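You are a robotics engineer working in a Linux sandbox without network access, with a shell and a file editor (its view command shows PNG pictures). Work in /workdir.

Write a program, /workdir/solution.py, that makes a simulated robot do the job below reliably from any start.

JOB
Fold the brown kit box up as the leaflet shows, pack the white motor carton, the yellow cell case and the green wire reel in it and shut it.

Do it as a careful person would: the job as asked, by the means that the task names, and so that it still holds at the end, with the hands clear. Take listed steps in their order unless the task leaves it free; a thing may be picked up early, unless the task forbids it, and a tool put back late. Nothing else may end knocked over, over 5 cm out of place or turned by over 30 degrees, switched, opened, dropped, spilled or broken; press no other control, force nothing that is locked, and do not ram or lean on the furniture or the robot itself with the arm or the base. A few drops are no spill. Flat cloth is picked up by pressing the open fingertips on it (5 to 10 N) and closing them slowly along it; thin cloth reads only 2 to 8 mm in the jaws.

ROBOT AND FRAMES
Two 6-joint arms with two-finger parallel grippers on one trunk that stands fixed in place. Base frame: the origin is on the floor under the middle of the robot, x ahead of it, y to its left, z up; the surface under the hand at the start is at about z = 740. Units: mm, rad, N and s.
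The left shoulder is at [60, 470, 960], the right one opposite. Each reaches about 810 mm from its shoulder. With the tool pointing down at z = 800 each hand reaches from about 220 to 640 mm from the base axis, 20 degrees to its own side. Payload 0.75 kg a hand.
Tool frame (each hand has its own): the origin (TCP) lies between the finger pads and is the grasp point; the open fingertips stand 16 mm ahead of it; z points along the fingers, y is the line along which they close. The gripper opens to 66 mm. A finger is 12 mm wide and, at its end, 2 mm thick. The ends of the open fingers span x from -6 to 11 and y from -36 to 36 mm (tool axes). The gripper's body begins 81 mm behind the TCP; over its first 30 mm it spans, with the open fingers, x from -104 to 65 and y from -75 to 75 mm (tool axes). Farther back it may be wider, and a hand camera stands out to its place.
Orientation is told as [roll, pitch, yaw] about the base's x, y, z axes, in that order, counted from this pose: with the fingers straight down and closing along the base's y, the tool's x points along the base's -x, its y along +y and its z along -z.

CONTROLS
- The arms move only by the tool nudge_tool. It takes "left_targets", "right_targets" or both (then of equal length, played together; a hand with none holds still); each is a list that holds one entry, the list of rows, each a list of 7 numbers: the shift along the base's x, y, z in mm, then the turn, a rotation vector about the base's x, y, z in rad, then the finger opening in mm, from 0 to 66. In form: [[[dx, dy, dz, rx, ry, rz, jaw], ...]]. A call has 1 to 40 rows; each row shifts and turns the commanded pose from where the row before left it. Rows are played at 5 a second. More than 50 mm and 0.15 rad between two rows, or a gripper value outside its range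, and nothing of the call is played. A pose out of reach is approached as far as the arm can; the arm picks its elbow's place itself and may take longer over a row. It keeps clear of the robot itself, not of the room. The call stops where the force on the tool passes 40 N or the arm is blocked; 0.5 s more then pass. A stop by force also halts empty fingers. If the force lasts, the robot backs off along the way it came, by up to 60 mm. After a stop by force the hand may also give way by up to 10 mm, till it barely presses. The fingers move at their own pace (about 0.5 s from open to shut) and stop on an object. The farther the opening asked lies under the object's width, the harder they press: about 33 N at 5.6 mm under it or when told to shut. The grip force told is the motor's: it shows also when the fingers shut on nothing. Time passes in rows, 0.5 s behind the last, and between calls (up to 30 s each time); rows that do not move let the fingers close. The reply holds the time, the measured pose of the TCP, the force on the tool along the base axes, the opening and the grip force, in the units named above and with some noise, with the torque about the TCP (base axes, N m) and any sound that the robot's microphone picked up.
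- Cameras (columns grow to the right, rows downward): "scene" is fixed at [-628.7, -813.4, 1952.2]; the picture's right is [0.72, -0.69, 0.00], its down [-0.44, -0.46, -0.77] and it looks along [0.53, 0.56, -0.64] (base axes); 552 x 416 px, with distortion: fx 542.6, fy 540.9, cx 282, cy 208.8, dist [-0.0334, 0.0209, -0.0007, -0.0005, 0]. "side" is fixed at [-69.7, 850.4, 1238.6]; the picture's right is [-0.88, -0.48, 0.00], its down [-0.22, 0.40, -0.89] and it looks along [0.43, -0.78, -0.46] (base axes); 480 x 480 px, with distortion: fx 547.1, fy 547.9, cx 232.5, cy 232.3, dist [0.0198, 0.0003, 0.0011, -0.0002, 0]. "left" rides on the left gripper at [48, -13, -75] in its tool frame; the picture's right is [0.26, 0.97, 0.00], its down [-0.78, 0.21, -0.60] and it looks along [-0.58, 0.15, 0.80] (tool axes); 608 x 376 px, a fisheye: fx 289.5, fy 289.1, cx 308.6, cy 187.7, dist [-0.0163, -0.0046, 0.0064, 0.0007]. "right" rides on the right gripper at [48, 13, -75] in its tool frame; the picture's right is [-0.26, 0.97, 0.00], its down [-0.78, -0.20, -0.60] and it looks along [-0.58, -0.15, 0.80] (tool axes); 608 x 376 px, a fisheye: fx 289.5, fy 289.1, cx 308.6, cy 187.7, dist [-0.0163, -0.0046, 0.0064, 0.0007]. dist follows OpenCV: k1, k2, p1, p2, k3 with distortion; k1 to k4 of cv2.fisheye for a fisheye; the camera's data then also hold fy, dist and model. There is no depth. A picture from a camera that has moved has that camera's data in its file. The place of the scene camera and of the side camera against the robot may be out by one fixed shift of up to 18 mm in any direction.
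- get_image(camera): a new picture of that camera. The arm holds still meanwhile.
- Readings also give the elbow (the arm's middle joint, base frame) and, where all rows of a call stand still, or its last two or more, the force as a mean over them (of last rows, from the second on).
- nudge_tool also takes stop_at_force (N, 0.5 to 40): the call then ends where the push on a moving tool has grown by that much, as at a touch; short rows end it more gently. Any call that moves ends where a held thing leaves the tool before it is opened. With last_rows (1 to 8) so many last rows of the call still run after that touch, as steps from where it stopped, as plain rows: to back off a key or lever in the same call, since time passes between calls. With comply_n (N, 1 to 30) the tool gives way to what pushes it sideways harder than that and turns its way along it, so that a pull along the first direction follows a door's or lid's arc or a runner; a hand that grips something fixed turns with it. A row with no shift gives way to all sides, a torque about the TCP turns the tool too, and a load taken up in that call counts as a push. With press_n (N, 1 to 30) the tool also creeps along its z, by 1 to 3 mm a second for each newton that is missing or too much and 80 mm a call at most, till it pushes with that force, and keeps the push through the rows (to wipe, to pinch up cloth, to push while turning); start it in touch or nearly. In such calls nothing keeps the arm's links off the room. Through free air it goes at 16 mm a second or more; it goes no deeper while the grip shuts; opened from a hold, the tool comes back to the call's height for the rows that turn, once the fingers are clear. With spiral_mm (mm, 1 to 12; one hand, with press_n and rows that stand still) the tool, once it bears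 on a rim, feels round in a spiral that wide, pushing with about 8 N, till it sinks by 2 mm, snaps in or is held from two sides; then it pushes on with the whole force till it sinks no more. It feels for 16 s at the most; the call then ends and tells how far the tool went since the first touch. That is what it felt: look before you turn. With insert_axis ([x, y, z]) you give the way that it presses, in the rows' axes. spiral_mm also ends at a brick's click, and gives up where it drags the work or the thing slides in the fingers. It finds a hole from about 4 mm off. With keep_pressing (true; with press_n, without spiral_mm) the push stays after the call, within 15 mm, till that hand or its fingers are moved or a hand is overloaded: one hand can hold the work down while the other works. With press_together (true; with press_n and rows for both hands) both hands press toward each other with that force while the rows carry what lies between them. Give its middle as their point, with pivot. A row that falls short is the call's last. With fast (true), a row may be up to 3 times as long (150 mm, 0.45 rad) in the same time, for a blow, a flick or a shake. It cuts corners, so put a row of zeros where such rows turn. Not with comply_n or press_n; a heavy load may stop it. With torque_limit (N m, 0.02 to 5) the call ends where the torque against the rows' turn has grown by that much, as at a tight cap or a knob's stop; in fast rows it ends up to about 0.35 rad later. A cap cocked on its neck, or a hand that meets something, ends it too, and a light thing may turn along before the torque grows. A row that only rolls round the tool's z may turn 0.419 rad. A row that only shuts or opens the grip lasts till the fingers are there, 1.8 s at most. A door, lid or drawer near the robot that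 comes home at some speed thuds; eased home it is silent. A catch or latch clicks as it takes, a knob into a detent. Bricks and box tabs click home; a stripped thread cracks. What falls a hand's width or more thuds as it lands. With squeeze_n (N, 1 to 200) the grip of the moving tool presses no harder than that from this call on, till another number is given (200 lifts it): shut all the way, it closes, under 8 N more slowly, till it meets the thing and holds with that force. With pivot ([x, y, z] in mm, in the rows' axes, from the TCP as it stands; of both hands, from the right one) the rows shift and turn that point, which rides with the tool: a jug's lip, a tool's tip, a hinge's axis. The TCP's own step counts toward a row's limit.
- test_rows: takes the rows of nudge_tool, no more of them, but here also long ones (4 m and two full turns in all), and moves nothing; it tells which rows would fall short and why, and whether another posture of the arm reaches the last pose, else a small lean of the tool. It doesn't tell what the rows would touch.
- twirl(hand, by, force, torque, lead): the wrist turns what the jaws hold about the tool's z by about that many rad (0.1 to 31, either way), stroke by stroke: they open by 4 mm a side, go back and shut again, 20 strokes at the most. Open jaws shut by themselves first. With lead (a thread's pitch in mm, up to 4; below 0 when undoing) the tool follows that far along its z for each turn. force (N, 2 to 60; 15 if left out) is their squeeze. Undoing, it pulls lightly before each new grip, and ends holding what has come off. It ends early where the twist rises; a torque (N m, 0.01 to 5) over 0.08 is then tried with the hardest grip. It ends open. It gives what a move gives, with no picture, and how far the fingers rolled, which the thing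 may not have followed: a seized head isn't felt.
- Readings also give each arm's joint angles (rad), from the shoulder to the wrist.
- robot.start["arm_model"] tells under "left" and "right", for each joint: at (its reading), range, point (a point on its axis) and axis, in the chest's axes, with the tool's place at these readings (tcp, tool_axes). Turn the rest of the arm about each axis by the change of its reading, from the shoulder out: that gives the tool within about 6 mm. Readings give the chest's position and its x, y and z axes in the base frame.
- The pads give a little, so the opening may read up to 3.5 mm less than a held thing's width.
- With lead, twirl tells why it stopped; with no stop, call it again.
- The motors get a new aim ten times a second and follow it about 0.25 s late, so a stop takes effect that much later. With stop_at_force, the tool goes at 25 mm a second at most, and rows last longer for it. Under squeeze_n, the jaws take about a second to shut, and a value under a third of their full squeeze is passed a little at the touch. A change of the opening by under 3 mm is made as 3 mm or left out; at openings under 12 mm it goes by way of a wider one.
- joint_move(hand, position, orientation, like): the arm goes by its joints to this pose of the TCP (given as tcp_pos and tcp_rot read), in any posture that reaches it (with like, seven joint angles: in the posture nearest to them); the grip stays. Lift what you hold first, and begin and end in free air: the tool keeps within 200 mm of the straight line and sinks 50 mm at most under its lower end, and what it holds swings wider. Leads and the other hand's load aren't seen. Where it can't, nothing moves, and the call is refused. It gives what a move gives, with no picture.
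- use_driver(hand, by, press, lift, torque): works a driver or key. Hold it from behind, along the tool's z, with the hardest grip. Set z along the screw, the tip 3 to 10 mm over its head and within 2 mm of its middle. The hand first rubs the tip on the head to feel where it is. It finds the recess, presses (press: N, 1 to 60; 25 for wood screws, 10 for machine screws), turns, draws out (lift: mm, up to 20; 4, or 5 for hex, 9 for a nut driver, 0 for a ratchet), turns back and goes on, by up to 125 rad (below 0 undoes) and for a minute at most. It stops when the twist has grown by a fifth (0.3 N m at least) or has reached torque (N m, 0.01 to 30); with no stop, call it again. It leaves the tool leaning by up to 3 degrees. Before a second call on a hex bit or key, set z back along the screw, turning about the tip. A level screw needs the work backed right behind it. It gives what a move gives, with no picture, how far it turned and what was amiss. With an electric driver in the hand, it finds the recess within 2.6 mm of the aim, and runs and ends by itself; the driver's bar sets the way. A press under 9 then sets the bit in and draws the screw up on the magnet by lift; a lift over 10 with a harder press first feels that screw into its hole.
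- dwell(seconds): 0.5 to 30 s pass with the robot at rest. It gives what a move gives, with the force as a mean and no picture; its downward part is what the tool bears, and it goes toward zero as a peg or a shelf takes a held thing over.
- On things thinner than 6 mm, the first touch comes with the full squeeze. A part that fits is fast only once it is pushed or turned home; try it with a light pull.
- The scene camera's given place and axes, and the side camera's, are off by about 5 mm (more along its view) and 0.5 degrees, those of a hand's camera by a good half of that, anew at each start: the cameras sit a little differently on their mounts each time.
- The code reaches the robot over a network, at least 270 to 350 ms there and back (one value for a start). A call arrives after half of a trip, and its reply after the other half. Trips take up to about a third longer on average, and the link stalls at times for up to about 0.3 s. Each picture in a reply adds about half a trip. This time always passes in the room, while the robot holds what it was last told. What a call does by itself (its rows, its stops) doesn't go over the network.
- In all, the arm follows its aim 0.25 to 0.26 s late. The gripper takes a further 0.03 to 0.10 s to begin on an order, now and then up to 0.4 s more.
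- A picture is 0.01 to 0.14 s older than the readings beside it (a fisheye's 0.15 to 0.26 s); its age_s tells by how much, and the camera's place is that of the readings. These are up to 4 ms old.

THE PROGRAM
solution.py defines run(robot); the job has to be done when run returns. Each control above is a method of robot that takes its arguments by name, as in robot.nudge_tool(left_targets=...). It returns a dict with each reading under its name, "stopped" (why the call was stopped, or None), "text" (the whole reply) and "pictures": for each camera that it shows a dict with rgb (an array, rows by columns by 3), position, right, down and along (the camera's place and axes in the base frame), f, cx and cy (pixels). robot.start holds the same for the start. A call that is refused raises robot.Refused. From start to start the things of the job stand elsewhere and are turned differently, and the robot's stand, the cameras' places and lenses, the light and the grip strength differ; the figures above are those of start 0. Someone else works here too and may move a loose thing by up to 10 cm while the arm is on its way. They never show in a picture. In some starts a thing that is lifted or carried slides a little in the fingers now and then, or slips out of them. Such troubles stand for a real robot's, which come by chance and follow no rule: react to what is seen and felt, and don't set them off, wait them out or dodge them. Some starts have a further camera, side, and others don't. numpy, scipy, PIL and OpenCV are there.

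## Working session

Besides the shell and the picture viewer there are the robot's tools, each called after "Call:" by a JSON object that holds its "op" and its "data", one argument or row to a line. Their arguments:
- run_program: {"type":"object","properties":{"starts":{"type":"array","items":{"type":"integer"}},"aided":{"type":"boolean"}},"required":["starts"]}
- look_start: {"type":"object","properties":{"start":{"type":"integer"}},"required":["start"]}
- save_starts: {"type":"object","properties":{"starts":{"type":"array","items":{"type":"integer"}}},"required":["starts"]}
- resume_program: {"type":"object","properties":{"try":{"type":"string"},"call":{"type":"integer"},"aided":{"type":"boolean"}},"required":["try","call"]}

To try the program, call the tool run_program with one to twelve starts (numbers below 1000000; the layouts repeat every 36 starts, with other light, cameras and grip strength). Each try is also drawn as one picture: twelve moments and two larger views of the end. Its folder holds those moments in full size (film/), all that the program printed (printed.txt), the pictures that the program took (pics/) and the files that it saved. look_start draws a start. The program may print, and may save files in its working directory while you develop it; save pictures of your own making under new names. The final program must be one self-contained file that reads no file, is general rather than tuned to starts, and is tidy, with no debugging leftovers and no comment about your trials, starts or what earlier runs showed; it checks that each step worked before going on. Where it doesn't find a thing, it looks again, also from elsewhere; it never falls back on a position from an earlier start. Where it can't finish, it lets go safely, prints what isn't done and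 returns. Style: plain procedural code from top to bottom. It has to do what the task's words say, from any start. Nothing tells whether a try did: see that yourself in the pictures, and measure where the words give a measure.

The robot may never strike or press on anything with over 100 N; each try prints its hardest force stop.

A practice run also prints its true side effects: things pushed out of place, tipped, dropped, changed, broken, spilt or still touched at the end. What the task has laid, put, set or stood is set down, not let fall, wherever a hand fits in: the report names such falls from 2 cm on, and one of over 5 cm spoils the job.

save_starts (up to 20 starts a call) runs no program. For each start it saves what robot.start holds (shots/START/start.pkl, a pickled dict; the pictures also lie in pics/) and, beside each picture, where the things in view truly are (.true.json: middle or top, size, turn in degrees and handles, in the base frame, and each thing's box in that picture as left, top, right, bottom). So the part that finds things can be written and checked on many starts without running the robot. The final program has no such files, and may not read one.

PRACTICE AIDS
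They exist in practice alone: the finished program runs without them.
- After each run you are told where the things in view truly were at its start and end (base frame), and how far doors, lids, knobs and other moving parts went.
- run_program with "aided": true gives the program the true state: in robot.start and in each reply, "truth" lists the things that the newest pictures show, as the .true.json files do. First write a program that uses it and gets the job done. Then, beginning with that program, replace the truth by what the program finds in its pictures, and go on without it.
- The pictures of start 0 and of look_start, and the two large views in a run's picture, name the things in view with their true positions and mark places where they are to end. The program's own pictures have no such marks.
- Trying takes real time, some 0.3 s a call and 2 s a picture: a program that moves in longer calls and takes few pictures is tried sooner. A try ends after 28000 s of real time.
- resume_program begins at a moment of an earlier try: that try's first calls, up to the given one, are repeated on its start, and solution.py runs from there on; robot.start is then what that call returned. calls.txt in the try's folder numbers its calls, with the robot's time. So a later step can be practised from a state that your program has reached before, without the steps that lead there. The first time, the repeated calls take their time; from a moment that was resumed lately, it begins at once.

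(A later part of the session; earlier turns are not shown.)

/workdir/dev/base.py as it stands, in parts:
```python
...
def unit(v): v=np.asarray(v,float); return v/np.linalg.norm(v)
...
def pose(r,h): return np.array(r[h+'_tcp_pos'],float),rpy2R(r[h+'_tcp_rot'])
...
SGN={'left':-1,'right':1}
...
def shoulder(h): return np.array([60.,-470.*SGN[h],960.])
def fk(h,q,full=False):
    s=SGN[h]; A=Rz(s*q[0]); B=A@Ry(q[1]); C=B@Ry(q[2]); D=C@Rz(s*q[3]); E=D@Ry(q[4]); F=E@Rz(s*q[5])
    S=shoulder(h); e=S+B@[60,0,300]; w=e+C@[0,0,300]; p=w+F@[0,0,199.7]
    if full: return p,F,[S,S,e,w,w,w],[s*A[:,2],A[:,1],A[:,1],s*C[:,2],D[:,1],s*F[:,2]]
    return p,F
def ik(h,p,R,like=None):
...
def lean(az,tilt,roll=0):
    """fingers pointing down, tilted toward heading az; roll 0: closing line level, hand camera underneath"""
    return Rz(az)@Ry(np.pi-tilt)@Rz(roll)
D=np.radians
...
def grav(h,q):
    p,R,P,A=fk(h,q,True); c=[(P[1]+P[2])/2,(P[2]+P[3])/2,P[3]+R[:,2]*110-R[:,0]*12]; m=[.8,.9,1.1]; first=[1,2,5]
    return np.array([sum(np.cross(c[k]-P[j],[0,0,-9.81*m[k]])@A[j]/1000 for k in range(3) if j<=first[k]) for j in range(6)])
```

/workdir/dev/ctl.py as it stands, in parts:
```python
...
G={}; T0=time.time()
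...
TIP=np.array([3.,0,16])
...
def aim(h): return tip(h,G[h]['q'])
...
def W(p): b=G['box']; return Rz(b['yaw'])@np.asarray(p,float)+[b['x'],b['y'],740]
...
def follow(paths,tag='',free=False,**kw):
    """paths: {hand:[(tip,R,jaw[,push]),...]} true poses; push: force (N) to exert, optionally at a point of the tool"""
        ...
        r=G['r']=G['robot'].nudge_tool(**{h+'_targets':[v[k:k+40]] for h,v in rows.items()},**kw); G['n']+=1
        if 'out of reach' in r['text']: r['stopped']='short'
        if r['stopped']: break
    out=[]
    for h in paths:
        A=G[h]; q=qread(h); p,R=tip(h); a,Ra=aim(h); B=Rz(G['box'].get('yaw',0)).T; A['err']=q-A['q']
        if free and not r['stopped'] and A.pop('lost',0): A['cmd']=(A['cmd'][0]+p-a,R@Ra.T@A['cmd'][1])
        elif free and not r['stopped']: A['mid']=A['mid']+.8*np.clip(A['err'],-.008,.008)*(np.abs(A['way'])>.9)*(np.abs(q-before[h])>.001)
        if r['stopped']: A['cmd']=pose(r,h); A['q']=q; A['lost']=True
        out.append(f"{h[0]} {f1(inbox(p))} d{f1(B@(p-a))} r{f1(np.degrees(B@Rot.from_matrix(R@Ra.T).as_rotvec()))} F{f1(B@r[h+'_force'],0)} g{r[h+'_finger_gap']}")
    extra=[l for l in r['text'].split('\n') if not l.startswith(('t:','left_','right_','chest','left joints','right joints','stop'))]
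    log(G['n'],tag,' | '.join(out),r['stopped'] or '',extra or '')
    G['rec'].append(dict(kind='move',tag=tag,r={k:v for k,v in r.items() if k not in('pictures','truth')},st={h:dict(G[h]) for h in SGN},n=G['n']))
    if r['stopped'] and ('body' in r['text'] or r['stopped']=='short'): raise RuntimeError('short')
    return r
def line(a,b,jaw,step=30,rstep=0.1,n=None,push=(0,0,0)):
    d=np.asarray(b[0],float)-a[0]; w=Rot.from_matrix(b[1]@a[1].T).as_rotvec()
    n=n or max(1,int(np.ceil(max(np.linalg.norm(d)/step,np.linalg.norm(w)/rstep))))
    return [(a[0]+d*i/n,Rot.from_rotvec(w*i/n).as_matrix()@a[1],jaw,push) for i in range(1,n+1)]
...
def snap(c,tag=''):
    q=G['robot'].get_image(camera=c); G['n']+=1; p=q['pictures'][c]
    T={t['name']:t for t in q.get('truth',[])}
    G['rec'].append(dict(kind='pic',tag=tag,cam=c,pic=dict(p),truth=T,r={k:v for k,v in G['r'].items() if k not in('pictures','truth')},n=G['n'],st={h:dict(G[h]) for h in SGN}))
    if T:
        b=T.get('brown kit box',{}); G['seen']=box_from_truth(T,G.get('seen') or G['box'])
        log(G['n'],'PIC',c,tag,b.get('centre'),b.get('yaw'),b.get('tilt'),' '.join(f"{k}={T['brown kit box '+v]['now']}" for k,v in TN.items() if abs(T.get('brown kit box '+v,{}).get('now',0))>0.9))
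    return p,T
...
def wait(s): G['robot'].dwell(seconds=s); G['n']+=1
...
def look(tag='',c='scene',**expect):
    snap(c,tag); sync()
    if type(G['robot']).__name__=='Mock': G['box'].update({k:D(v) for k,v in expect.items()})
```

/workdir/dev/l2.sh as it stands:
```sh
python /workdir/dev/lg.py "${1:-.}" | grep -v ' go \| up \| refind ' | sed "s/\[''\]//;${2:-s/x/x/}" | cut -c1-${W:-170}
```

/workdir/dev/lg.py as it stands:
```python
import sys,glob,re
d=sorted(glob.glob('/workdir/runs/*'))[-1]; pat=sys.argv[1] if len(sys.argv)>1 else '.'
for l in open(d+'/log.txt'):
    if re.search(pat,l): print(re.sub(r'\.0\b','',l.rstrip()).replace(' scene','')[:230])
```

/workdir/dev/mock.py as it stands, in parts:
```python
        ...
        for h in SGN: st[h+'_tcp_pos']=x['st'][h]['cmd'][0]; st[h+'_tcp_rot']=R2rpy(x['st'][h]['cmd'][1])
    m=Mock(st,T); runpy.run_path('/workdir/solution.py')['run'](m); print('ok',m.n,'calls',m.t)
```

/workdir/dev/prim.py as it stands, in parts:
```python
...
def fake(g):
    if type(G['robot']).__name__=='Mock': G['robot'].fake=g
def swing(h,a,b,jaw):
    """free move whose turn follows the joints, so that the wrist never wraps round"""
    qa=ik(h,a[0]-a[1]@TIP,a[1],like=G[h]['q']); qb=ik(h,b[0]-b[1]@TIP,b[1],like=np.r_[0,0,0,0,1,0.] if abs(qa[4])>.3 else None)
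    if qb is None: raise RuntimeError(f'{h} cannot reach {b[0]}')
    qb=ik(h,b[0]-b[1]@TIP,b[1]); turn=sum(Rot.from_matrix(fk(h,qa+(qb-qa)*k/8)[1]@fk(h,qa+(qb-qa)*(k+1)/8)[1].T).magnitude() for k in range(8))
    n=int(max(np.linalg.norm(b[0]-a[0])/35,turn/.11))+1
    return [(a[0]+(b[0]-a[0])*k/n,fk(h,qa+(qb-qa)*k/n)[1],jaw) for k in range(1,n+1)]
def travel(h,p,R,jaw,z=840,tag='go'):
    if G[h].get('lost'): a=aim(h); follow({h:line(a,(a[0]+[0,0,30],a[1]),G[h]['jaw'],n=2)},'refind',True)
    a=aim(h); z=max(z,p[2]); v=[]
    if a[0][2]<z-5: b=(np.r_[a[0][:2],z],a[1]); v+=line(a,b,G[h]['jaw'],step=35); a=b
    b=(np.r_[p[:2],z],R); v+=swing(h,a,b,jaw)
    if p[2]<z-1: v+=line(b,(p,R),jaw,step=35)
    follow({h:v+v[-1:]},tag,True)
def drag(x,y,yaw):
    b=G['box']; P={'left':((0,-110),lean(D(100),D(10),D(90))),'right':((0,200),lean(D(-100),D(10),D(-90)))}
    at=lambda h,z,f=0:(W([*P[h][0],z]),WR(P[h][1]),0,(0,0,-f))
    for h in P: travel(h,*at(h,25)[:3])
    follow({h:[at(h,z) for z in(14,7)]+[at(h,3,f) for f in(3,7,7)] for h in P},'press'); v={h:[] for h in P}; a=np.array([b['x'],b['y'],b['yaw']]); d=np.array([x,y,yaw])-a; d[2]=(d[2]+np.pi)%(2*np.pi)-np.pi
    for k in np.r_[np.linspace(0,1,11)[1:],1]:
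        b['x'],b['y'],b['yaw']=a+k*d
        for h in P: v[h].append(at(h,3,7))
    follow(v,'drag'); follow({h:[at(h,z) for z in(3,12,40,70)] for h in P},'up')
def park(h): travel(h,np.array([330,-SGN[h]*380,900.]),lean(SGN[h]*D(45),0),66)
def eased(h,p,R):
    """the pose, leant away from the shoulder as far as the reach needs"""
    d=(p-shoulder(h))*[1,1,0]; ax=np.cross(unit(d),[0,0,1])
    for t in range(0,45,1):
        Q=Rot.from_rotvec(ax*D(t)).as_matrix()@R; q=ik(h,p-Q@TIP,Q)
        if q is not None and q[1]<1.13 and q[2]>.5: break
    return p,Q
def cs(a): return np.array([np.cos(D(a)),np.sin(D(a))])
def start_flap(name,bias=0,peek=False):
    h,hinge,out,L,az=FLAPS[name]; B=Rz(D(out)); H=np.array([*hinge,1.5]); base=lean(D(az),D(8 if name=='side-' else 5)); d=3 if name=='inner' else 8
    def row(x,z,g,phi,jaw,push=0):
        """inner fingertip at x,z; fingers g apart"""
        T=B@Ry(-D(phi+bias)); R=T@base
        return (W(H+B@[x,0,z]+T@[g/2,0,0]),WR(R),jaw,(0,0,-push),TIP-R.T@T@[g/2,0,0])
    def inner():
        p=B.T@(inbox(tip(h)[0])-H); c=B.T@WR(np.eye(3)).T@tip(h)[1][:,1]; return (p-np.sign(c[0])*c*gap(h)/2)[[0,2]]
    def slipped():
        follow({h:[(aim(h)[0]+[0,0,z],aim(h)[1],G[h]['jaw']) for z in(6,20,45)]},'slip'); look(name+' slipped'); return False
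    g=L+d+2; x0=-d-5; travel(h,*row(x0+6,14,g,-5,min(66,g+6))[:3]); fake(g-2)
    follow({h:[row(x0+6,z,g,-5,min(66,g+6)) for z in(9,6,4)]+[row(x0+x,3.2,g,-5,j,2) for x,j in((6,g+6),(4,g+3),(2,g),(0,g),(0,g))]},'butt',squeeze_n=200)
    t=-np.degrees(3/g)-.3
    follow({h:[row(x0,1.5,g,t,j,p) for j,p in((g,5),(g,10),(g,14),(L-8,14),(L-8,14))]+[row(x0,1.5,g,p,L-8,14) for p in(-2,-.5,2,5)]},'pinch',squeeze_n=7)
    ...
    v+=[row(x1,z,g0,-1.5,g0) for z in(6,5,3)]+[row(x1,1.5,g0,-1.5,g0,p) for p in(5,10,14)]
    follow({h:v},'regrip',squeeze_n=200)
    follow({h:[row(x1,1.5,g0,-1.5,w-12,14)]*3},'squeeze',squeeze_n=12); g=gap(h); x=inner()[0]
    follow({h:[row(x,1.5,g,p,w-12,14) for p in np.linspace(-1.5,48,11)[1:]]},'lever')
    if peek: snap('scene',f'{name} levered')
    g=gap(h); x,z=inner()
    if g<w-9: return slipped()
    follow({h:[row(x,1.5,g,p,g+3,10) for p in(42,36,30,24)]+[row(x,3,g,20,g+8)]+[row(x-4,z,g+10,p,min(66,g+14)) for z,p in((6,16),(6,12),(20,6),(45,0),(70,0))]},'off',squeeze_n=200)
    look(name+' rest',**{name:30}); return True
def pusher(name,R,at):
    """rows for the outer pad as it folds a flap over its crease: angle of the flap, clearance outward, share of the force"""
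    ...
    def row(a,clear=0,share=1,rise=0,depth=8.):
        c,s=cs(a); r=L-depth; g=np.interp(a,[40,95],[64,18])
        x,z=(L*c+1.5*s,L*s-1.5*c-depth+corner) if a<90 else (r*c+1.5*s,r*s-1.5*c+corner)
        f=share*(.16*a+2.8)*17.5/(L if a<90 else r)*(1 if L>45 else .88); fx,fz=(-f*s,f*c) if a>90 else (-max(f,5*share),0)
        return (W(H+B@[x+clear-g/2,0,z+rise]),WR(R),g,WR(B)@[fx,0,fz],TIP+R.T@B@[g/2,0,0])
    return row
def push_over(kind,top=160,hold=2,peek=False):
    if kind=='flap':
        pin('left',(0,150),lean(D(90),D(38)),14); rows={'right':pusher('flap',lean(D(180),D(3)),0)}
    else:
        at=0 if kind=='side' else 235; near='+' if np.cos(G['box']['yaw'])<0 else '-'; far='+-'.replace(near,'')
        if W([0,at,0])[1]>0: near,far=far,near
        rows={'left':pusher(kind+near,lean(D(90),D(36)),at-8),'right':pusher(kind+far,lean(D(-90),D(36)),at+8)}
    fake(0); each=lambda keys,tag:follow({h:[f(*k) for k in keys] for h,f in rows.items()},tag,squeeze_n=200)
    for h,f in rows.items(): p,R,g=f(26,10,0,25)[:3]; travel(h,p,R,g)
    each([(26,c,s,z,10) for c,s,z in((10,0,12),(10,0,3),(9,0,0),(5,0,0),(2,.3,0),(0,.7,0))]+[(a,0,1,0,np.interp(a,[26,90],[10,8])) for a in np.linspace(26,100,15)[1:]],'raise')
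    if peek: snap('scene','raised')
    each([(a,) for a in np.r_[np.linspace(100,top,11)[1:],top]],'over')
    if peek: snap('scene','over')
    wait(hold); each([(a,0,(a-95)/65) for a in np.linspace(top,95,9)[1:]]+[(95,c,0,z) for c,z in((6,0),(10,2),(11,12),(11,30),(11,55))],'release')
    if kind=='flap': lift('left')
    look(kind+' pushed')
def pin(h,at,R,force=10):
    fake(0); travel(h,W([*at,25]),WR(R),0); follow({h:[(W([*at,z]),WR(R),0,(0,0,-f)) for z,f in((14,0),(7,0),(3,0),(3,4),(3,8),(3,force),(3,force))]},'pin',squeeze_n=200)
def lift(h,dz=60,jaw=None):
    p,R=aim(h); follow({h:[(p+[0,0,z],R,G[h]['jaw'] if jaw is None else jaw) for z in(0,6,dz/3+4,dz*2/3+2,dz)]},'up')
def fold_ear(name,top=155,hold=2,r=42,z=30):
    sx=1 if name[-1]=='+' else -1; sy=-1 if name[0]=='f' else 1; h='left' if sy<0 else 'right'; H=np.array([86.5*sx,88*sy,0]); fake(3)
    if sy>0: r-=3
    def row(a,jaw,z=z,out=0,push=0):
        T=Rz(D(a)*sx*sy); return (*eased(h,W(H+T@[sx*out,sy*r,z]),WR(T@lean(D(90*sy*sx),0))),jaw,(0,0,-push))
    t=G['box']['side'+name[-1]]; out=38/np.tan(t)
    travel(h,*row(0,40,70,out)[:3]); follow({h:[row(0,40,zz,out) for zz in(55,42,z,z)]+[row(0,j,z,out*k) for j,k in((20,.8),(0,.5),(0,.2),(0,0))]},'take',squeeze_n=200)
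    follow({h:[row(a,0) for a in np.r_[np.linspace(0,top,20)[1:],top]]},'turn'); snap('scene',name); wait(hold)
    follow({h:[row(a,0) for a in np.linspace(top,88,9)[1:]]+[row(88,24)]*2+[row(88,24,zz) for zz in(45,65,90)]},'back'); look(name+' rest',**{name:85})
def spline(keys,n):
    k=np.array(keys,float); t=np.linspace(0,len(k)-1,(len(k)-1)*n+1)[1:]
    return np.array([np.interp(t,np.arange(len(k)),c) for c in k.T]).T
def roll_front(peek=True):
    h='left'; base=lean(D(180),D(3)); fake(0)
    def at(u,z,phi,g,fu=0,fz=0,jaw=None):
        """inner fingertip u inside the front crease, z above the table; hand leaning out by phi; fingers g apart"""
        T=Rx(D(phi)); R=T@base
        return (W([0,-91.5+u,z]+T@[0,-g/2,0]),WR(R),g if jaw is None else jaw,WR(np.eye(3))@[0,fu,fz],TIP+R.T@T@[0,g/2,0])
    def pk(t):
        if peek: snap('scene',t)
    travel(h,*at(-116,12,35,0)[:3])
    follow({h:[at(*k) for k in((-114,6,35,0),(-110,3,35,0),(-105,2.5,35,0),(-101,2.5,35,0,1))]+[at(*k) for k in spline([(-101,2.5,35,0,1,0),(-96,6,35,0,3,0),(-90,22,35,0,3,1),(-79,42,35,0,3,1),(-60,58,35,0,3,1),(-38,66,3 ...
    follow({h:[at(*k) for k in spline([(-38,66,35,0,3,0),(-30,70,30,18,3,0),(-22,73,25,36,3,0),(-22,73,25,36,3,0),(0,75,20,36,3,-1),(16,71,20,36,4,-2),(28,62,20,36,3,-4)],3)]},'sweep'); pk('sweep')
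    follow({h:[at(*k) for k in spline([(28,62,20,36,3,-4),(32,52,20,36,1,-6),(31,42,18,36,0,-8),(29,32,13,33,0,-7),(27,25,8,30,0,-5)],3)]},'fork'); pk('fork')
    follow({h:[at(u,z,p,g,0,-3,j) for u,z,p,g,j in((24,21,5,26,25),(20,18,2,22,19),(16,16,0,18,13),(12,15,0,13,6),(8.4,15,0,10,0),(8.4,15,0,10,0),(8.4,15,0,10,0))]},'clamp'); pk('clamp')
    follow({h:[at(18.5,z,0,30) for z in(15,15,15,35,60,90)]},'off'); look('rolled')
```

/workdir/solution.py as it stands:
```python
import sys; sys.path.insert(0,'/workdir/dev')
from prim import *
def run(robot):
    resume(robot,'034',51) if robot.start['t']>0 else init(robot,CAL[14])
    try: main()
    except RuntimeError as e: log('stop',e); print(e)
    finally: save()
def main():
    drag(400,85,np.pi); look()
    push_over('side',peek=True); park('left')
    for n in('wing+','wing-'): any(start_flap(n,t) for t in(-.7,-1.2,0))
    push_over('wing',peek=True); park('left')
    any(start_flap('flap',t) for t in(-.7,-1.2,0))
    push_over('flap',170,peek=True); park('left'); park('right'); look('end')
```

```bash
cd /workdir/dev; python - <<'E'
s=open('prim.py').read()
new='''def push_over(name,top=160,hold=2,peek=False):
    if name=='flap':
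        h,o='right','left'; pin(o,(0,150),lean(D(90),D(38)),14); f=pusher('flap',lean(D(180),D(3)),0)
    else:
        at=0 if name[0]=='s' else 235; sx=1 if name[-1]=='+' else -1; far=W([sx,at,0])[0]>W([0,at,0])[0]
        h,o=('left','right') if far==(W([0,at,0])[1]>0) else ('right','left')
        pin(o,(-sx*45,at+6*SGN[o]),lean(D(-90*SGN[o]),D(38)),14); f=pusher(name,lean(D(-90*SGN[h]),D(34)),at+6*SGN[h])
    fake(0); each=lambda keys,tag:follow({h:[f(*k) for k in keys]},tag,squeeze_n=200)
    travel(h,*f(26,10,0,25)[:3])
    each([(26,c,s,z,10) for c,s,z in((10,0,12),(10,0,3),(9,0,0),(5,0,0),(2,.3,0),(0,.7,0))]+[(a,0,1,0,np.interp(a,[26,90],[10,8])) for a in np.linspace(26,100,15)[1:]],'raise')
    if peek: snap('scene','raised')
    each([(a,) for a in np.r_[np.linspace(100,top,11)[1:],top]],'over')
    if peek: snap('scene','over')
    wait(hold); each([(a,0,(a-95)/65) for a in np.linspace(top,95,9)[1:]]+[(95,c,0,z) for c,z in((6,0),(10,2),(11,12),(11,30),(11,55))],'release')
    lift(o,90); look(name+' pushed',**{name:89})
'''
s=s[:s.index("def push_over(")]+new+s[s.index("def pin(h,"):]
s=s.replace("""a=aim(h); follow({h:line(a,(a[0]+[0,0,30],a[1]),G[h]['jaw'],n=2)},'refind',True)""","""p,Q=aim(h); follow({h:[(p+[0,0,z],Q,G[h]['jaw']) for z in(20,45,55,48,40,35,35)]},'refind',True)""")
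open('prim.py','w').write(s)
s=open('ctl.py').read()
s=s.replace("A['cmd']=pose(r,h); A['q']=q; A['lost']=True","A['cmd']=fk(h,q-A['mid']-SAG*grav(h,q)); A['q']=q; A['lost']=True")
open('ctl.py','w').write(s)
E
cd /workdir; python - <<'E'
s=open('solution.py').read()
s=s[:s.index('def main')].replace("'034',51","'035',57")+'''def main():
    for n in('side+','side-'): push_over(n,peek=True)
    park('left')
    for n in('wing+','wing-'): any(start_flap(n,t) for t in(-.7,-1.2,0))
    for n in('wing+','wing-'): push_over(n,peek=True)
    park('left')
    any(start_flap('flap',t) for t in(-.7,-1.2,0))
    push_over('flap',172); park('left'); park('right'); look('end')
'''
open('solution.py','w').write(s)
E
python dev/mock.py 14 035 57
```

```text
call 4 {'hands 17 d405 rail'} [ 1.   0.8  1.4  0.6  0.5 -1.1]
call 6 {'hands 16 d405 rail'} [ 0.9  0.9  1.2  0.6  0.6 -1.2]
call 9 {'hands 13 d405 rail'} [ 1.   0.6  1.4  0.5  0.6 -1. ]
call 12 {'hands 10 rail d405'} [ 0.9  0.8  1.3  0.8  0.5 -1.3]
call 13 {'hands 17 rail d405'} [ 1.   0.9  1.3  0.8  0.5 -1.4]
call 15 {'hands 17 rail d405'} [ 0.6  0.7  1.5  0.8  0.7 -1.5]
call 17 {'hands 2 rail d405'} [ 0.6  0.7  1.6  0.9  0.6 -1.6]
call 20 {'hands 3 rail d405'} [ 0.6  0.6  1.4  0.7  0.8 -1.3]
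call 39 {'right rail low'} [ 0.8  0.7  2.  -1.8  0.5  0.9]
call 40 {'right fast'} [ 0.6  0.6  1.3  0.1  1.1 -1.1]
call 45 {'hands 10 f+ d405'} [ 1.   1.   0.9  0.4  0.7 -0.7]
call 47 {'hands 7 d405 d405'} [ 1.   1.2  0.8  0.4  0.7 -0.7]
call 50 {'hands 12 f+ d405'} [ 1.1  0.9  0.9  0.4  0.7 -0.6]
call 51 {'hands 19 rail d405'} [ 0.4  0.5  1.7  0.9  0.8 -1.8]
call 53 {'hands 12 d405 rail'} [ 1.   1.1  0.9  0.5  0.6 -0.8]
call 54 {'hands 17 d405 rail', 'left eye low'} [ 1.   1.2  0.9  0.5  0.6 -0.9]
call 56 {'hands 9 d405 rail'} [ 0.5  0.6  1.6  0.8  0.7 -1.8]
call 58 {'hands 5 d405 rail'} [ 0.5  0.7  1.8  0.9  0.7 -1.9]
call 61 {'hands 8 d405 rail'} [ 0.4  0.5  1.5  0.7  0.9 -1.7]
call 75 {'left eye low'} [ 0.9  1.   1.2  0.8  0.6 -1.2]
call 78 {'hands 20 d405 rail'} [ 0.7  0.6  1.7 -0.   0.7  0.6]
ok 85 calls 133.99999999999997
```

```bash
cd /workdir/dev; python - <<'E'
s=open('prim.py').read()
s=s.replace("at+6*SGN[o]","at+20*SGN[o]").replace("at+6*SGN[h]","at+20*SGN[h]").replace("else 235; sx","else 238; sx")
s=s.replace("    lift(o,90); look(name+' pushed'","    lift(o,70); aside(h,o); look(name+' pushed'")
s=s.replace("    look(name+' rest',**{name:30})","    aside(h); look(name+' rest',**{name:30})")
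s=s.replace("def fold_ear(","""def aside(*hands):
    follow({h:line(aim(h),(aim(h)[0]+[0,-SGN[h]*80,25],aim(h)[1]),G[h]['jaw'],n=3) for h in hands},'up')
def fold_ear(""")
open('prim.py','w').write(s)
E
cd /workdir; python dev/mock.py 14 035 57
```

```text
call 42 {'right rail low'} [ 0.8  0.7  2.  -1.8  0.5  0.9]
call 43 {'right fast'} [ 0.6  0.6  1.3  0.1  1.1 -1.1]
call 51 {'hands 8 d405 d405'} [ 1.   1.1  0.9  0.4  0.7 -0.8]
call 54 {'hands 16 d405 d405'} [ 1.1  0.8  1.   0.4  0.7 -0.6]
call 59 {'left eye low'} [ 1.   1.1  1.   0.6  0.6 -0.9]
call 85 {'hands 20 d405 rail'} [ 0.7  0.6  1.7 -0.   0.7  0.6]
ok 93 calls 136.4
```

```bash
cd /workdir; sed -i 's/(-sx\*45,at/(-sx*52,at/' dev/prim.py; python dev/mock.py 14 035 57 | grep hands
```

```text
call 51 {'hands 14 d405 d405'} [ 1.   1.1  0.9  0.4  0.7 -0.8]
call 85 {'hands 20 d405 rail'} [ 0.7  0.6  1.7 -0.   0.7  0.6]
```

Call:
{"op": "resume_program", "data": {
  "try": "035_start14",
  "call": 57,
  "aided": true
}}

```text
start 14: the program ran to its end; ended at 427 s after 99 calls; force stops 0; side effects: none; picture: runs/036_start14/film.png
truly, at the start (base frame, mm): brown kit box middle [398.0, -18.0, 741.0], turned 173.0 degrees; white motor carton middle [512.0, 276.0, 755.0], turned -154.0 degrees; brown kit box inside top [398.0, -20.0, 743.0], turned 173.0 degrees; yellow cell case middle [334.0, -409.0, 751.0], turned -22.0 degrees; green wire reel middle [361.0, 366.0, 754.0], turned 20.0 degrees; brown kit box back wall middle [385.0, -133.0, 741.0], turned to -0.0 degrees (shut 90.0, open 0.0); brown kit box right back ear middle [274.0, -120.0, 741.0], turned to 0.0 degrees (shut 90.0, open 0.0); brown kit box right front ear middle [301.0, 111.0, 741.0], turned to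 -0.0 degrees (shut 90.0, open 0.0); brown kit box inner wall middle [418.0, 153.0, 741.0], turned to 0.0 degrees (shut 90.0, open 0.0); brown kit box wall top middle [415.0, 125.0, 741.0], turned to -0.0 degrees (shut 90.0, open 0.0); brown kit box front wall middle [411.0, 98.0, 741.0], turned to -0.0 degrees (shut 90.0, open 0.0); brown kit box lid middle [372.0, -244.0, 741.0], turned to 0.0 degrees (shut 90.0, open 0.0); brown kit box right lid wing middle [271.0, -235.0, 741.0], turned to 0.0 degrees (shut 90.0, open 0.0); brown kit box right side middle [288.0, -5.0, 741.0], turned to 0.0 degrees (shut 90.0, open 0.0); brown kit box left back ear middle [495.0, -146.0, 741.0], turned to 0.0 degrees (shut 90.0, open 0.0); brown kit box left lid wing middle [472.0, -259.0, 741.0], turned to 0.0 degrees (shut 90.0, open 0.0)
truly, at the end (base frame, mm): brown kit box middle [403.0, 94.0, 742.0], turned -178.0 degrees; white motor carton middle [524.0, 276.0, 755.0], turned -155.0 degrees; brown kit box inside top [403.0, 92.0, 743.0], turned -178.0 degrees; yellow cell case middle [334.0, -409.0, 751.0], turned -22.0 degrees; green wire reel middle [361.0, 366.0, 754.0], turned 20.0 degrees; brown kit box inner wall middle [399.0, 266.0, 742.0], turned to 0.0 degrees (shut 90.0, open 0.0); brown kit box wall top middle [399.0, 238.0, 742.0], turned to 0.2 degrees (shut 90.0, open 0.0); brown kit box right front ear middle [295.0, 201.0, 766.0], turned to -41.2 degrees (shut 90.0, open 0.0); brown kit box lid flap middle [412.0, -216.0, 761.0], turned to 99.4 degrees (shut 90.0, open 0.0); brown kit box front wall middle [400.0, 210.0, 742.0], turned to -0.0 degrees (shut 90.0, open 0.0); brown kit box left front ear middle [505.0, 209.0, 766.0], turned to -36.6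 degrees (shut 90.0, open 0.0); brown kit box right lid wing middle [318.0, -139.0, 758.0], turned to 57.9 degrees (shut 90.0, open 0.0); brown kit box lid middle [410.0, -133.0, 741.0], turned to 0.0 degrees (shut 90.0, open 0.0); brown kit box right side middle [317.0, 92.0, 766.0], turned to 90.6 degrees (shut 90.0, open 0.0); brown kit box left lid wing middle [490.0, -134.0, 761.0], turned to 96.2 degrees (shut 90.0, open 0.0); brown kit box left side middle [491.0, 96.0, 766.0], turned to 88.5 degrees (shut 90.0, open 0.0)
truly, parts that move: brown kit box back wall turns from 90 (shut) to 0 (open) degrees: -0 at the start, -0.2 to 0.1 on the way, -0 at the end; brown kit box right back ear turns from 90 (shut) to 0 (open) degrees: 0 at the start, -78 to 0 on the way, -41.2 at the end; brown kit box right front ear turns from 90 (shut) to 0 (open) degrees: -0 at the start, -78.1 to -0 on the way, -41.2 at the end; brown kit box inner wall turns from 90 (shut) to 0 (open) degrees: 0 at the start, 0 to 0.1 on the way, 0 at the end; brown kit box wall top turns from 90 (shut) to 0 (open) degrees: -0 at the start, -0 to 0.2 on the way, 0.2 at the end; brown kit box front wall turns from 90 (shut) to 0 (open) degrees: -0 at the start, -0 to 0.1 on the way, -0 at the end; brown kit box lid turns from 90 (shut) to 0 (open) degrees: 0 at the start, -0.1 to 0.9 on the way, 0 at the end; brown kit box right lid wing turns from 90 (shut) to 0 (open) degrees: 0 at the start, 0 to 119.4 on the way, 57.9 at the end
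```

```bash
cd /workdir; W=150 sh dev/l2.sh 'PIC|slip|lift|raise|over|stop'
```

```text
61 raise r [62 22.1 47.4] d[-9.9 2.1 2.5] r[-0.3 0.7 -1.1] F[11 6 3] g19
62 PIC raised [401, 83, 741] -179 0 side+=109.9 side-=26.1
63 over r [34.9 21.8 24.3] d[-4.6 1.8 4.5] r[0.2 0.3 0.1] F[12 13 20] g19.8
64 PIC over [401, 83, 741] -179 0 side+=160.1 side-=26.1 fear+=-73.5 bear+=-73.5
69 PIC side+ pushed [401, 82, 741] -179 0 side+=91.2 side-=26.1 fear+=-41.4 bear+=-41.4
73 raise l [-67.1 -16.7 47.7] d[4.8 3.3 2.8] r[-0.1 -0 -1] F[-12 5 -3] g19.4
74 PIC raised [401, 82, 741] -179 0 side+=91.1 side-=104.3 fear+=-41.4 bear+=-41.4
75 over l [-40.4 -16.4 28.5] d[-0.9 3.6 8.7] r[0.4 1 -0.8] F[-5 0 18] g19
76 PIC over [401, 81, 741] -179 0 side+=91.1 side-=148.1 fear+=-41.4 fear-=-31 bear+=-41.4 bear-=-30.9
81 PIC side- pushed [401, 81, 741] -179 0 side+=91.1 side-=89.1 fear-=-36.8 bear+=-41.4 bear-=-36.8
86 lift r [92.5 258.2 7.9] d[-1.5 3.2 -3.7] r[0.1 0.1 0.4] F[2 3 8] g28.9
87 slip r [91.8 255.4 59.2] d[-2.2 0.4 2.6] r[-0.7 0.3 -0.5] F[1 1 -5] g29.3
88 PIC wing+ slipped [400, 81, 742] -178 0 side+=91.1 fear+=-41.3 bear+=-41.4 bear-=-36.8 wing+=6.5
92 lift r [94.5 257.6 10.2] d[0.5 2.6 -1.2] r[0.7 -0.3 0.6] F[10 8 18] g42.2
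98 PIC wing+ rest [407, 87, 742] -178 0 fear+=-41.3 fear-=-36.7 bear+=-41.3 wing+=26.9
102 lift r [-95.3 256.6 10.3] d[-1.5 1.6 -0.8] r[0.2 -0.1 -0.5] F[-11 -5 10] g39.1
108 PIC wing- rest [403, 85, 742] -179 0 fear+=-41.3 bear-=-36.7 wing+=26.8 wing-=24.5
112 raise l [49 211.7 37.7] d[-20.1 -6.3 2.6] r[0.2 1.2 1.3] F[7 -9 4] g18.2
113 PIC raised [404, 86, 742] -179 0 side+=90.7 side-=88.6 fear+=-41.3 bear+=-41.3 bear-=-36.7 wing+=59.2 wing-=24.5
114 over l [26.1 202.1 2.5] d[-18.3 -15.9 -13.8] r[-1.9 0.9 0.3] F[6 -14 13] g18.2
115 PIC over [404, 86, 742] -179 0 side+=90.7 side-=88.6 bear+=-41.3 bear-=-36.7 wing+=58.1 wing-=24.5
120 PIC wing+ pushed [403, 86, 742] -179 0 side+=90.7 side-=88.6 fear+=-41.2 bear+=-41.3 bear-=-36.7 wing+=58.1 wing-=24.5
124 raise r [-65.7 254.2 34.4] d[3.4 -3.8 -0.7] r[0.3 0.3 1.2] F[-14 -1 -2] g19
125 PIC raised [403, 86, 742] -179 0 side+=90.7 side-=88.6 fear+=-41.2 bear+=-41.3 bear-=-36.7 wing+=58.1 wing-=105
126 over r [-39 255.1 9.1] d[5.4 -2.9 -7.2] r[0.6 -0.3 1.8] F[-5 1 19] g17.5
127 PIC over [403, 86, 742] -179 0 side+=90.7 side-=88.6 fear+=-41.2 bear+=-41.3 bear-=-36.7 wing+=58.1 wing-=172
132 PIC wing- pushed [403, 87, 742] -179 0 side+=90.7 side-=88.6 fear+=-41.2 bear+=-41.2 bear-=-36.7 wing+=58.1 wing-=96.3
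137 lift r [-0 329.1 10.7] d[-0 1.2 -1.1] r[0.1 -0.3 -0.6] F[5 7 18] g42.2
143 PIC flap rest [403, 95, 742] -179 0 side+=90.6 fear+=-41.2 fear-=-36.6 wing+=58 wing-=96.3 flap=27.1
147 raise r [1.8 290.1 36.5] d[1.8 -10.3 3] r[-1.2 0.1 -0.1] F[4 7 3] g19
148 over r [3.9 267.8 6.3] d[3.9 -5.2 -1.4] r[-0.2 -0.8 -0.2] F[12 7 21] g19.4
153 PIC flap pushed [403, 94, 742] -178 0 side+=90.6 side-=88.5 fear+=-41.2 bear+=-41.2 bear-=-36.6 wing+=57.9 wing-=96.2 flap=99.4
156 PIC end [403, 94, 742] -178 0 side+=90.6 side-=88.5 fear+=-41.2 fear-=-36.6 wing+=57.9 wing-=96.2 flap=99.4
```

```bash
cd /workdir/dev; python - <<'E'
s=open('prim.py').read()
s=s.replace("f=share*(.16*a+2.8)*17.5/(L if a<90 else r)*(1 if L>45 else .88); fx,fz=(-f*s,f*c) if a>90 else (-max(f,5*share),0)",
"f=share*((1.25*a+22)/(L if a<90 else r)+(L>45)*np.interp(a,[125,145],[0,8])); fx,fz=(-f*s,f*c) if a>90 else (-max(f,2.5*share),0)")
s=s.replace("""    t=G['box']['side'+name[-1]]; out=38/np.tan(t)
    travel(h,*row(0,40,70,out)[:3]); follow({h:[row(0,40,zz,out) for zz in(55,42,z,z)]+[row(0,j,z,out*k) for j,k in((20,.8),(0,.5),(0,.2),(0,0))]},'take',squeeze_n=200)
    follow({h:[row(a,0) for a in np.r_[np.linspace(0,top,20)[1:],top]]},'turn'); snap('scene',name); wait(hold)""",
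"""    a0=-25; travel(h,*row(a0,56,70)[:3]); follow({h:[row(a0,56,zz) for zz in(55,42,z,z)]+[row(a0,j) for j in(30,0,0,0)]},'take',squeeze_n=200)
    follow({h:[row(a,0) for a in np.r_[np.linspace(a0,top,24)[1:],top]]},'turn'); wait(hold)""")
open('prim.py','w').write(s)
E
cd /workdir; python - <<'E'
s=open('solution.py').read()
s=s[:s.index('def main')].replace("'035',57","'036',156")+'''def main():
    push_over('wing+',peek=True); park('left'); drag(410,85,np.pi); look()
    pin('right',(0,225),lean(D(-100),D(10),D(-90)),8)
    for n in('fear+','fear-'): fold_ear(n)
    lift('right'); park('left'); pin('left',(0,-165),lean(D(100),D(10),D(90)),8)
    for n in('bear+','bear-'): fold_ear(n)
    lift('left'); park('right'); look()
    any(start_flap('inner',t,True) for t in(-.7,-1.2,0)); park('left')
    pin('right',(0,25),lean(D(-90),D(35),D(-90)),14)
    roll_front(); lift('right'); park('left'); park('right'); look('end')
'''
open('solution.py','w').write(s)
E
python dev/mock.py 14 036 156
```

```text
Traceback (most recent call last):
  File "/workdir/dev/mock.py", line 40, in <module>
    m=Mock(st,T); runpy.run_path('/workdir/solution.py')['run'](m); print('ok',m.n,'calls',m.t)
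                  ~~~~~~~~~~~~~~~~~~~~~~~~~~~~~~~~~~~~~~~~~~~~~^^^
  File "/workdir/solution.py", line 5, in run
    try: main()
         ~~~~^^
  File "/workdir/solution.py", line 14, in main
    lift('left'); park('right'); look()
                  ~~~~^^^^^^^^^
  File "/workdir/dev/prim.py", line 31, in park
    def park(h): travel(h,np.array([330,-SGN[h]*380,900.]),lean(SGN[h]*D(45),0),66)
                 ~~~~~~^^^^^^^^^^^^^^^^^^^^^^^^^^^^^^^^^^^^^^^^^^^^^^^^^^^^^^^^^^^^
  File "/workdir/dev/prim.py", line 19, in travel
    b=(np.r_[p[:2],z],R); v+=swing(h,a,b,jaw)
                             ~~~~~^^^^^^^^^^^
  File "/workdir/dev/prim.py", line 10, in swing
    qa=ik(h,a[0]-a[1]@TIP,a[1],like=G[h]['q']); qb=ik(h,b[0]-b[1]@TIP,b[1],like=np.r_[0,0,0,0,1,0.] if abs(qa[4])>.3 else None)
                                                                                                           ~~^^^
TypeError: 'NoneType' object is not subscriptable
```

```bash
cd /workdir/dev; python - <<'E'
s=open('prim.py').read()
new='''def eased(h,p,R):
    """the pose, leant away from the shoulder as far as the reach needs"""
    d=(p-shoulder(h))*[1,1,0]; ax=np.cross(unit(d),[0,0,1])
    for t in range(0,45,1):
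        Q=Rot.from_rotvec(ax*D(t)).as_matrix()@R; q=ik(h,p-Q@TIP,Q)
        if q is not None and q[1]<1.13 and q[2]>.45: break
    return p,Q
def swing(h,a,b,jaw):
    """free move whose turn follows the joints, so that the wrist never wraps round"""
    qa=ik(h,a[0]-a[1]@TIP,a[1],like=G[h]['q']); qb=ik(h,b[0]-b[1]@TIP,b[1])
    if qb is None: raise RuntimeError(f'{h} cannot reach {b[0]}')
    turn=sum(Rot.from_matrix(fk(h,qa+(qb-qa)*k/8)[1]@fk(h,qa+(qb-qa)*(k+1)/8)[1].T).magnitude() for k in range(8))
    n=int(max(np.linalg.norm(b[0]-a[0])/35,turn/.11))+1
    return [(*eased(h,a[0]+(b[0]-a[0])*k/n,fk(h,qa+(qb-qa)*k/n)[1]),jaw) for k in range(1,n+1)]
def travel(h,p,R,jaw,z=840,tag='go'):
    if G[h].get('lost'): a,Q=aim(h); follow({h:[(*eased(h,a+[0,0,dz],Q),G[h]['jaw']) for dz in(20,45,55,48,40,35,35)]},'refind',True)
    a=aim(h); z=max(z,p[2]); v=[]
    if a[0][2]<z-5: b=eased(h,np.r_[a[0][:2],z],a[1]); v+=line(a,b,G[h]['jaw'],step=35); a=b
    b=eased(h,np.r_[p[:2],z],R); v+=swing(h,a,b,jaw)+line(b,(p,R),jaw,step=35)
    follow({h:v+v[-1:]},tag,True)
'''
s=s[:s.index("def swing(")]+new+s[s.index("def drag("):s.index("def eased(h,p,R):",s.index("def drag("))]+s[s.index("def cs(a)"):]
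open('prim.py','w').write(s)
E
cd /workdir; python dev/mock.py 14 036 156
```

```text
call 53 {'right fast'} [ 0.3 -0.1  2.2  0.   1.  -0.5]
call 69 {'right rail low'} [ 0.9  1.   1.2  0.7  0.6 -2.8]
ok 84 calls 166.6
```

Call:
{"op": "resume_program", "data": {
  "try": "036_start14",
  "call": 156,
  "aided": true
}}

```text
start 14: the program ran to its end; ended at 683 s after 85 calls; force stops 1, the hardest at 40 N; side effects: none; picture: runs/037_start14/film.png
truly, at the start (base frame, mm): brown kit box middle [398.0, -18.0, 741.0], turned 173.0 degrees; white motor carton middle [512.0, 276.0, 755.0], turned -154.0 degrees; brown kit box inside top [398.0, -20.0, 743.0], turned 173.0 degrees; yellow cell case middle [334.0, -409.0, 751.0], turned -22.0 degrees; green wire reel middle [361.0, 366.0, 754.0], turned 20.0 degrees; brown kit box back wall middle [385.0, -133.0, 741.0], turned to -0.0 degrees (shut 90.0, open 0.0); brown kit box right back ear middle [274.0, -120.0, 741.0], turned to 0.0 degrees (shut 90.0, open 0.0); brown kit box right front ear middle [301.0, 111.0, 741.0], turned to -0.0 degrees (shut 90.0, open 0.0); brown kit box inner wall middle [418.0, 153.0, 741.0], turned to 0.0 degrees (shut 90.0, open 0.0); brown kit box wall top middle [415.0, 125.0, 741.0], turned to -0.0 degrees (shut 90.0, open 0.0); brown kit box front wall middle [411.0, 98.0, 741.0], turned to -0.0 degrees (shut 90.0, open 0.0); brown kit box lid middle [372.0, -244.0, 741.0], turned to 0.0 degrees (shut 90.0, open 0.0); brown kit box right lid wing middle [271.0, -235.0, 741.0], turned to 0.0 degrees (shut 90.0, open 0.0); brown kit box right side middle [288.0, -5.0, 741.0], turned to 0.0 degrees (shut 90.0, open 0.0); brown kit box left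 back ear middle [495.0, -146.0, 741.0], turned to 0.0 degrees (shut 90.0, open 0.0); brown kit box left lid wing middle [472.0, -259.0, 741.0], turned to 0.0 degrees (shut 90.0, open 0.0)
truly, at the end (base frame, mm): brown kit box middle [421.0, 64.0, 741.0], turned -179.0 degrees; white motor carton middle [538.0, 275.0, 755.0], turned -153.0 degrees; brown kit box inside top [421.0, 62.0, 743.0], turned -179.0 degrees; yellow cell case middle [334.0, -409.0, 751.0], turned -22.0 degrees; green wire reel middle [361.0, 366.0, 754.0], turned 20.0 degrees; brown kit box lid flap middle [426.0, -246.0, 761.0], turned to 99.0 degrees (shut 90.0, open 0.0); brown kit box inner wall middle [419.0, 177.0, 804.0], turned to 74.3 degrees (shut 90.0, open 0.0); brown kit box wall top middle [418.0, 189.0, 782.0], turned to 1.5 degrees (shut 90.0, open 0.0); brown kit box right front ear middle [362.0, 152.0, 766.0], turned to 87.7 degrees (shut 90.0, open 0.0); brown kit box front wall middle [419.0, 171.0, 761.0], turned to 50.4 degrees (shut 90.0, open 0.0); brown kit box right lid wing middle [345.0, -168.0, 761.0], turned to 95.9 degrees (shut 90.0, open 0.0); brown kit box lid middle [425.0, -163.0, 741.0], turned to -0.0 degrees (shut 90.0, open 0.0); brown kit box left front ear middle [476.0, 154.0, 766.0], turned to 88.1 degrees (shut 90.0, open 0.0); brown kit box left lid wing middle [505.0, -165.0, 761.0], turned to 96.2 degrees (shut 90.0, open 0.0); brown kit box right side middle [334.0, 62.0, 766.0], turned to 90.5 degrees (shut 90.0, open 0.0); brown kit box back wall middle [423.0, -52.0, 741.0], turned to 0.0 degrees (shut 90.0, open 0.0)
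truly, parts that move: brown kit box back wall turns from 90 (shut) to 0 (open) degrees: -0 at the start, -3 to 0.9 on the way, 0 at the end; brown kit box right back ear turns from 90 (shut) to 0 (open) degrees: 0 at the start, -78 to 154.8 on the way, 87.2 at the end; brown kit box right front ear turns from 90 (shut) to 0 (open) degrees: -0 at the start, -78.1 to 154.6 on the way, 87.7 at the end; brown kit box inner wall turns from 90 (shut) to 0 (open) degrees: 0 at the start, 0 to 138.3 on the way, 74.3 at the end; brown kit box wall top turns from 90 (shut) to 0 (open) degrees: -0 at the start, -2 to 14.6 on the way, 1.5 at the end; brown kit box front wall turns from 90 (shut) to 0 (open) degrees: -0 at the start, -4.5 to 91.1 on the way, 50.4 at the end; brown kit box lid turns from 90 (shut) to 0 (open) degrees: 0 at the start, -1 to 3 on the way, -0 at the end; brown kit box right lid wing turns from 90 (shut) to 0 (open) degrees: 0 at the start, 0 to 167.1 on the way, 95.9 at the end
```

```bash
cd /workdir; W=190 sh dev/l2.sh 'PIC|slip|lift|raise|over|stop|pinch|lever|scoop|sweep|fork|clamp' 's/wing-=[0-9.]* //;s/flap=[0-9.]*//'
```

```text
160 raise l [64.6 215.7 32.4] d[-4.5 -2.3 -2.7] r[-0.4 0.1 0.3] F[11 -12 2] g19.8
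161 PIC raised [404, 94, 743] -178 0 side+=90.6 side-=88.5 fear+=-41.2 bear+=-41.2 bear-=-36.6 wing+=106.7 lid=-1 
162 over l [43.1 214.8 9.9] d[-1.3 -3.2 -6.4] r[-0.9 -0.1 -0.1] F[10 -11 7] g19
163 PIC over [404, 94, 742] -179 0 side+=90.6 side-=88.5 fear+=-41.2 bear+=-41.2 bear-=-36.6 wing+=166.2 
168 PIC wing+ pushed [404, 93, 742] -179 0 side+=90.6 side-=88.5 fear+=-41.2 bear+=-41.2 bear-=-36.6 wing+=96.1 
175 PIC  [412, 86, 742] -179 0 fear+=-41.2 fear-=-36.6 bear+=-41.2 wing+=96 
184 PIC fear+ rest [412, 87, 742] -179 0 side+=89.6 fear+=87.6 bear+=-41.1 wing+=96 back=-1.1 
190 PIC fear- rest [412, 87, 742] -179 0 side-=89.3 fear+=87.6 fear-=88.1 wing+=96 
201 PIC bear+ rest [413, 86, 742] -179 0 side+=90.8 side-=89.3 fear+=87.5 fear-=88 bear+=87.7 bear-=-36.5 wing+=96
207 PIC bear- rest [415, 85, 742] -179 0 side+=90.8 side-=89.8 fear+=87.5 fear-=88 bear+=87.7 bear-=89.2 wing-=96.2
210 PIC  [415, 85, 742] -179 0 side+=90.8 side-=89.8 fear+=87.5 fear-=88 bear+=87.7 bear-=89.2 wing+=96 
213 pinch l [-0.6 -169.8 3.7] d[-0.6 -5.4 -1.2] r[-0.5 -1.1 0] F[11 -11 22] g44.1
214 lift l [0.6 -167.4 11.2] d[0.6 -0.3 -0.5] r[0.1 -0.8 0.4] F[6 -7 17] g44.1
215 PIC inner lifted [416, 84, 741] -179 0 side+=90.8 side-=89.8 fear+=87.5 fear-=88 bear+=87.6 bear-=89.1 wing+=95.9 top=4.9 inner=21.8 
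218 lever l [2.1 -162.6 21.7] d[2.1 0.7 2.8] r[0.6 -0.7 1.6] F[7 -7 22] g36.1
219 PIC inner levered [415, 83, 741] -179 0 side+=92 side-=89.7 fear+=93.4 fear-=87.9 bear+=87.5 bear-=88.9 top=8.8 inner=42.2 
222 PIC inner rest [417, 74, 742] -179 0 side+=91.5 side-=89.7 fear+=87.6 fear-=85.4 wing+=95.9 top=-1.4 inner=13.5 
227 scoop l [-0.8 -127.3 71.5] d[-0.8 2.2 5.5] r[0.6 0.5 -0.2] F[1 -4 -3] g0
228 PIC scoop [418, 73, 741] -180 0 side+=91.2 side-=89.6 fear+=87.6 fear-=85.4 bear+=87.3 bear-=88.8 front=35.7 top=14.5 inner=55.1
229 sweep l [-0.6 -76.4 58.3] d[-0.6 4 2.5] r[0.7 0.5 -0.2] F[3 -5 7] g36.9
230 PIC sweep [418, 73, 741] -180 0 side+=90.9 side-=88.3 fear+=89.5 fear-=89.4 bear+=87.3 bear-=88.8 front=87.8 top=12.4 inner=68.1
231 fork l [-1.2 -72.4 55.7] d[-1.2 7 32.7] r[11.6 0.7 -0.4] F[-2 1 6] g36.5 stopped in row 7 (left hand): the force on the tool passed its limit at 40 N (the readings are from after the sto
232 PIC fork [419, 73, 741] 180 0 side+=90.4 side-=87.9 fear+=105 fear-=105.1 bear+=87.3 bear-=88.8 front=91 top=11.3 inner=70.7
233 clamp l [-11 -74.5 48.9] d[-11 13.6 33.9] r[3 3.2 0.3] F[-2 4 27] g7.6
234 PIC clamp [428, 61, 742] 180 0 side+=90.5 side-=88.4 fear+=89.9 fear-=89.9 bear+=87.2 bear-=88.7 front=90.4 top=5 inner=138.3
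236 PIC rolled [421, 64, 741] -179 0 side+=90.5 side-=89.5 fear+=87.7 fear-=88.1 bear+=87.2 bear-=88.7 front=50.4 top=1.5 inner=74.3
241 PIC end [421, 64, 741] -179 0 side+=90.5 fear+=87.7 fear-=88.1 wing+=95.9 front=50.4 top=1.5 inner=74.3 
```

```bash
cd /workdir/dev; python - <<'E'
s=open('prim.py').read()
a=s.index("    travel(h,*at(-116"); 
new='''    if scoop:
        travel(h,*at(-116,12,35,0)[:3])
        follow({h:[at(*k) for k in((-114,6,35,0),(-110,3,35,0),(-105,2.5,35,0),(-101,2.5,35,0,1))]+[at(*k) for k in spline([(-101,2.5,35,0,1,0),(-96,6,35,0,3,0),(-90,22,35,0,3,0),(-79,40,35,0,2,0),(-60,55,35,0,2,0),(-38,63,35,0,1,0)],3)]},'scoop',squeeze_n=200); pk('scoop')
    follow({h:[at(*k) for k in spline([(-38,63,35,0,1,0),(-30,67,30,25,1,0),(-22,70,25,50,1,0),(-22,70,25,50,1,0),(0,72,20,50,1,0),(16,68,20,50,1,-1),(27,60,20,50,1,-2)],3)]},'sweep'); pk('sweep')
    follow({h:[at(*k) for k in spline([(27,60,20,50,1,-2),(30,52,20,48,0,-3),(30,44,18,40,0,-4),(28,36,15,34,0,-5)],3)]},'fork'); pk('fork')
    follow({h:[at(*k) for k in spline([(28,36,15,34,0,-5),(25,29,10,28,0,-5),(21,24,5,22,0,-5)],3)]},'fork'); pk('fork')
    follow({h:[at(u,z,p,g,0,-3,j) for u,z,p,g,j in((17,21,2,18,13),(12,19,0,13,6),(8.4,18,0,10,0),(8.4,18,0,10,0),(8.4,18,0,10,0))]},'clamp'); pk('clamp')
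    follow({h:[at(8.4,z,0,10,0,-8,0) for z in(16,14,12,12)]},'seat'); pk('seat')
    follow({h:[at(18.5,z,0,30) for z in(15,15,15,35,60,90)]},'off'); look('rolled')
'''
s=s[:a].replace("def roll_front(peek=True):","def roll_front(peek=True,scoop=True):")+new
open('prim.py','w').write(s)
E
cd /workdir; python - <<'E'
s=open('solution.py').read()
s=s[:s.index('def main')].replace("'036',156","'037',228")+'''def main():
    roll_front(scoop=False); lift('right'); park('left'); park('right'); look('end')
'''
open('solution.py','w').write(s)
E
python dev/mock.py 14 037 228
```

```text
ok 16 calls 18.8
```

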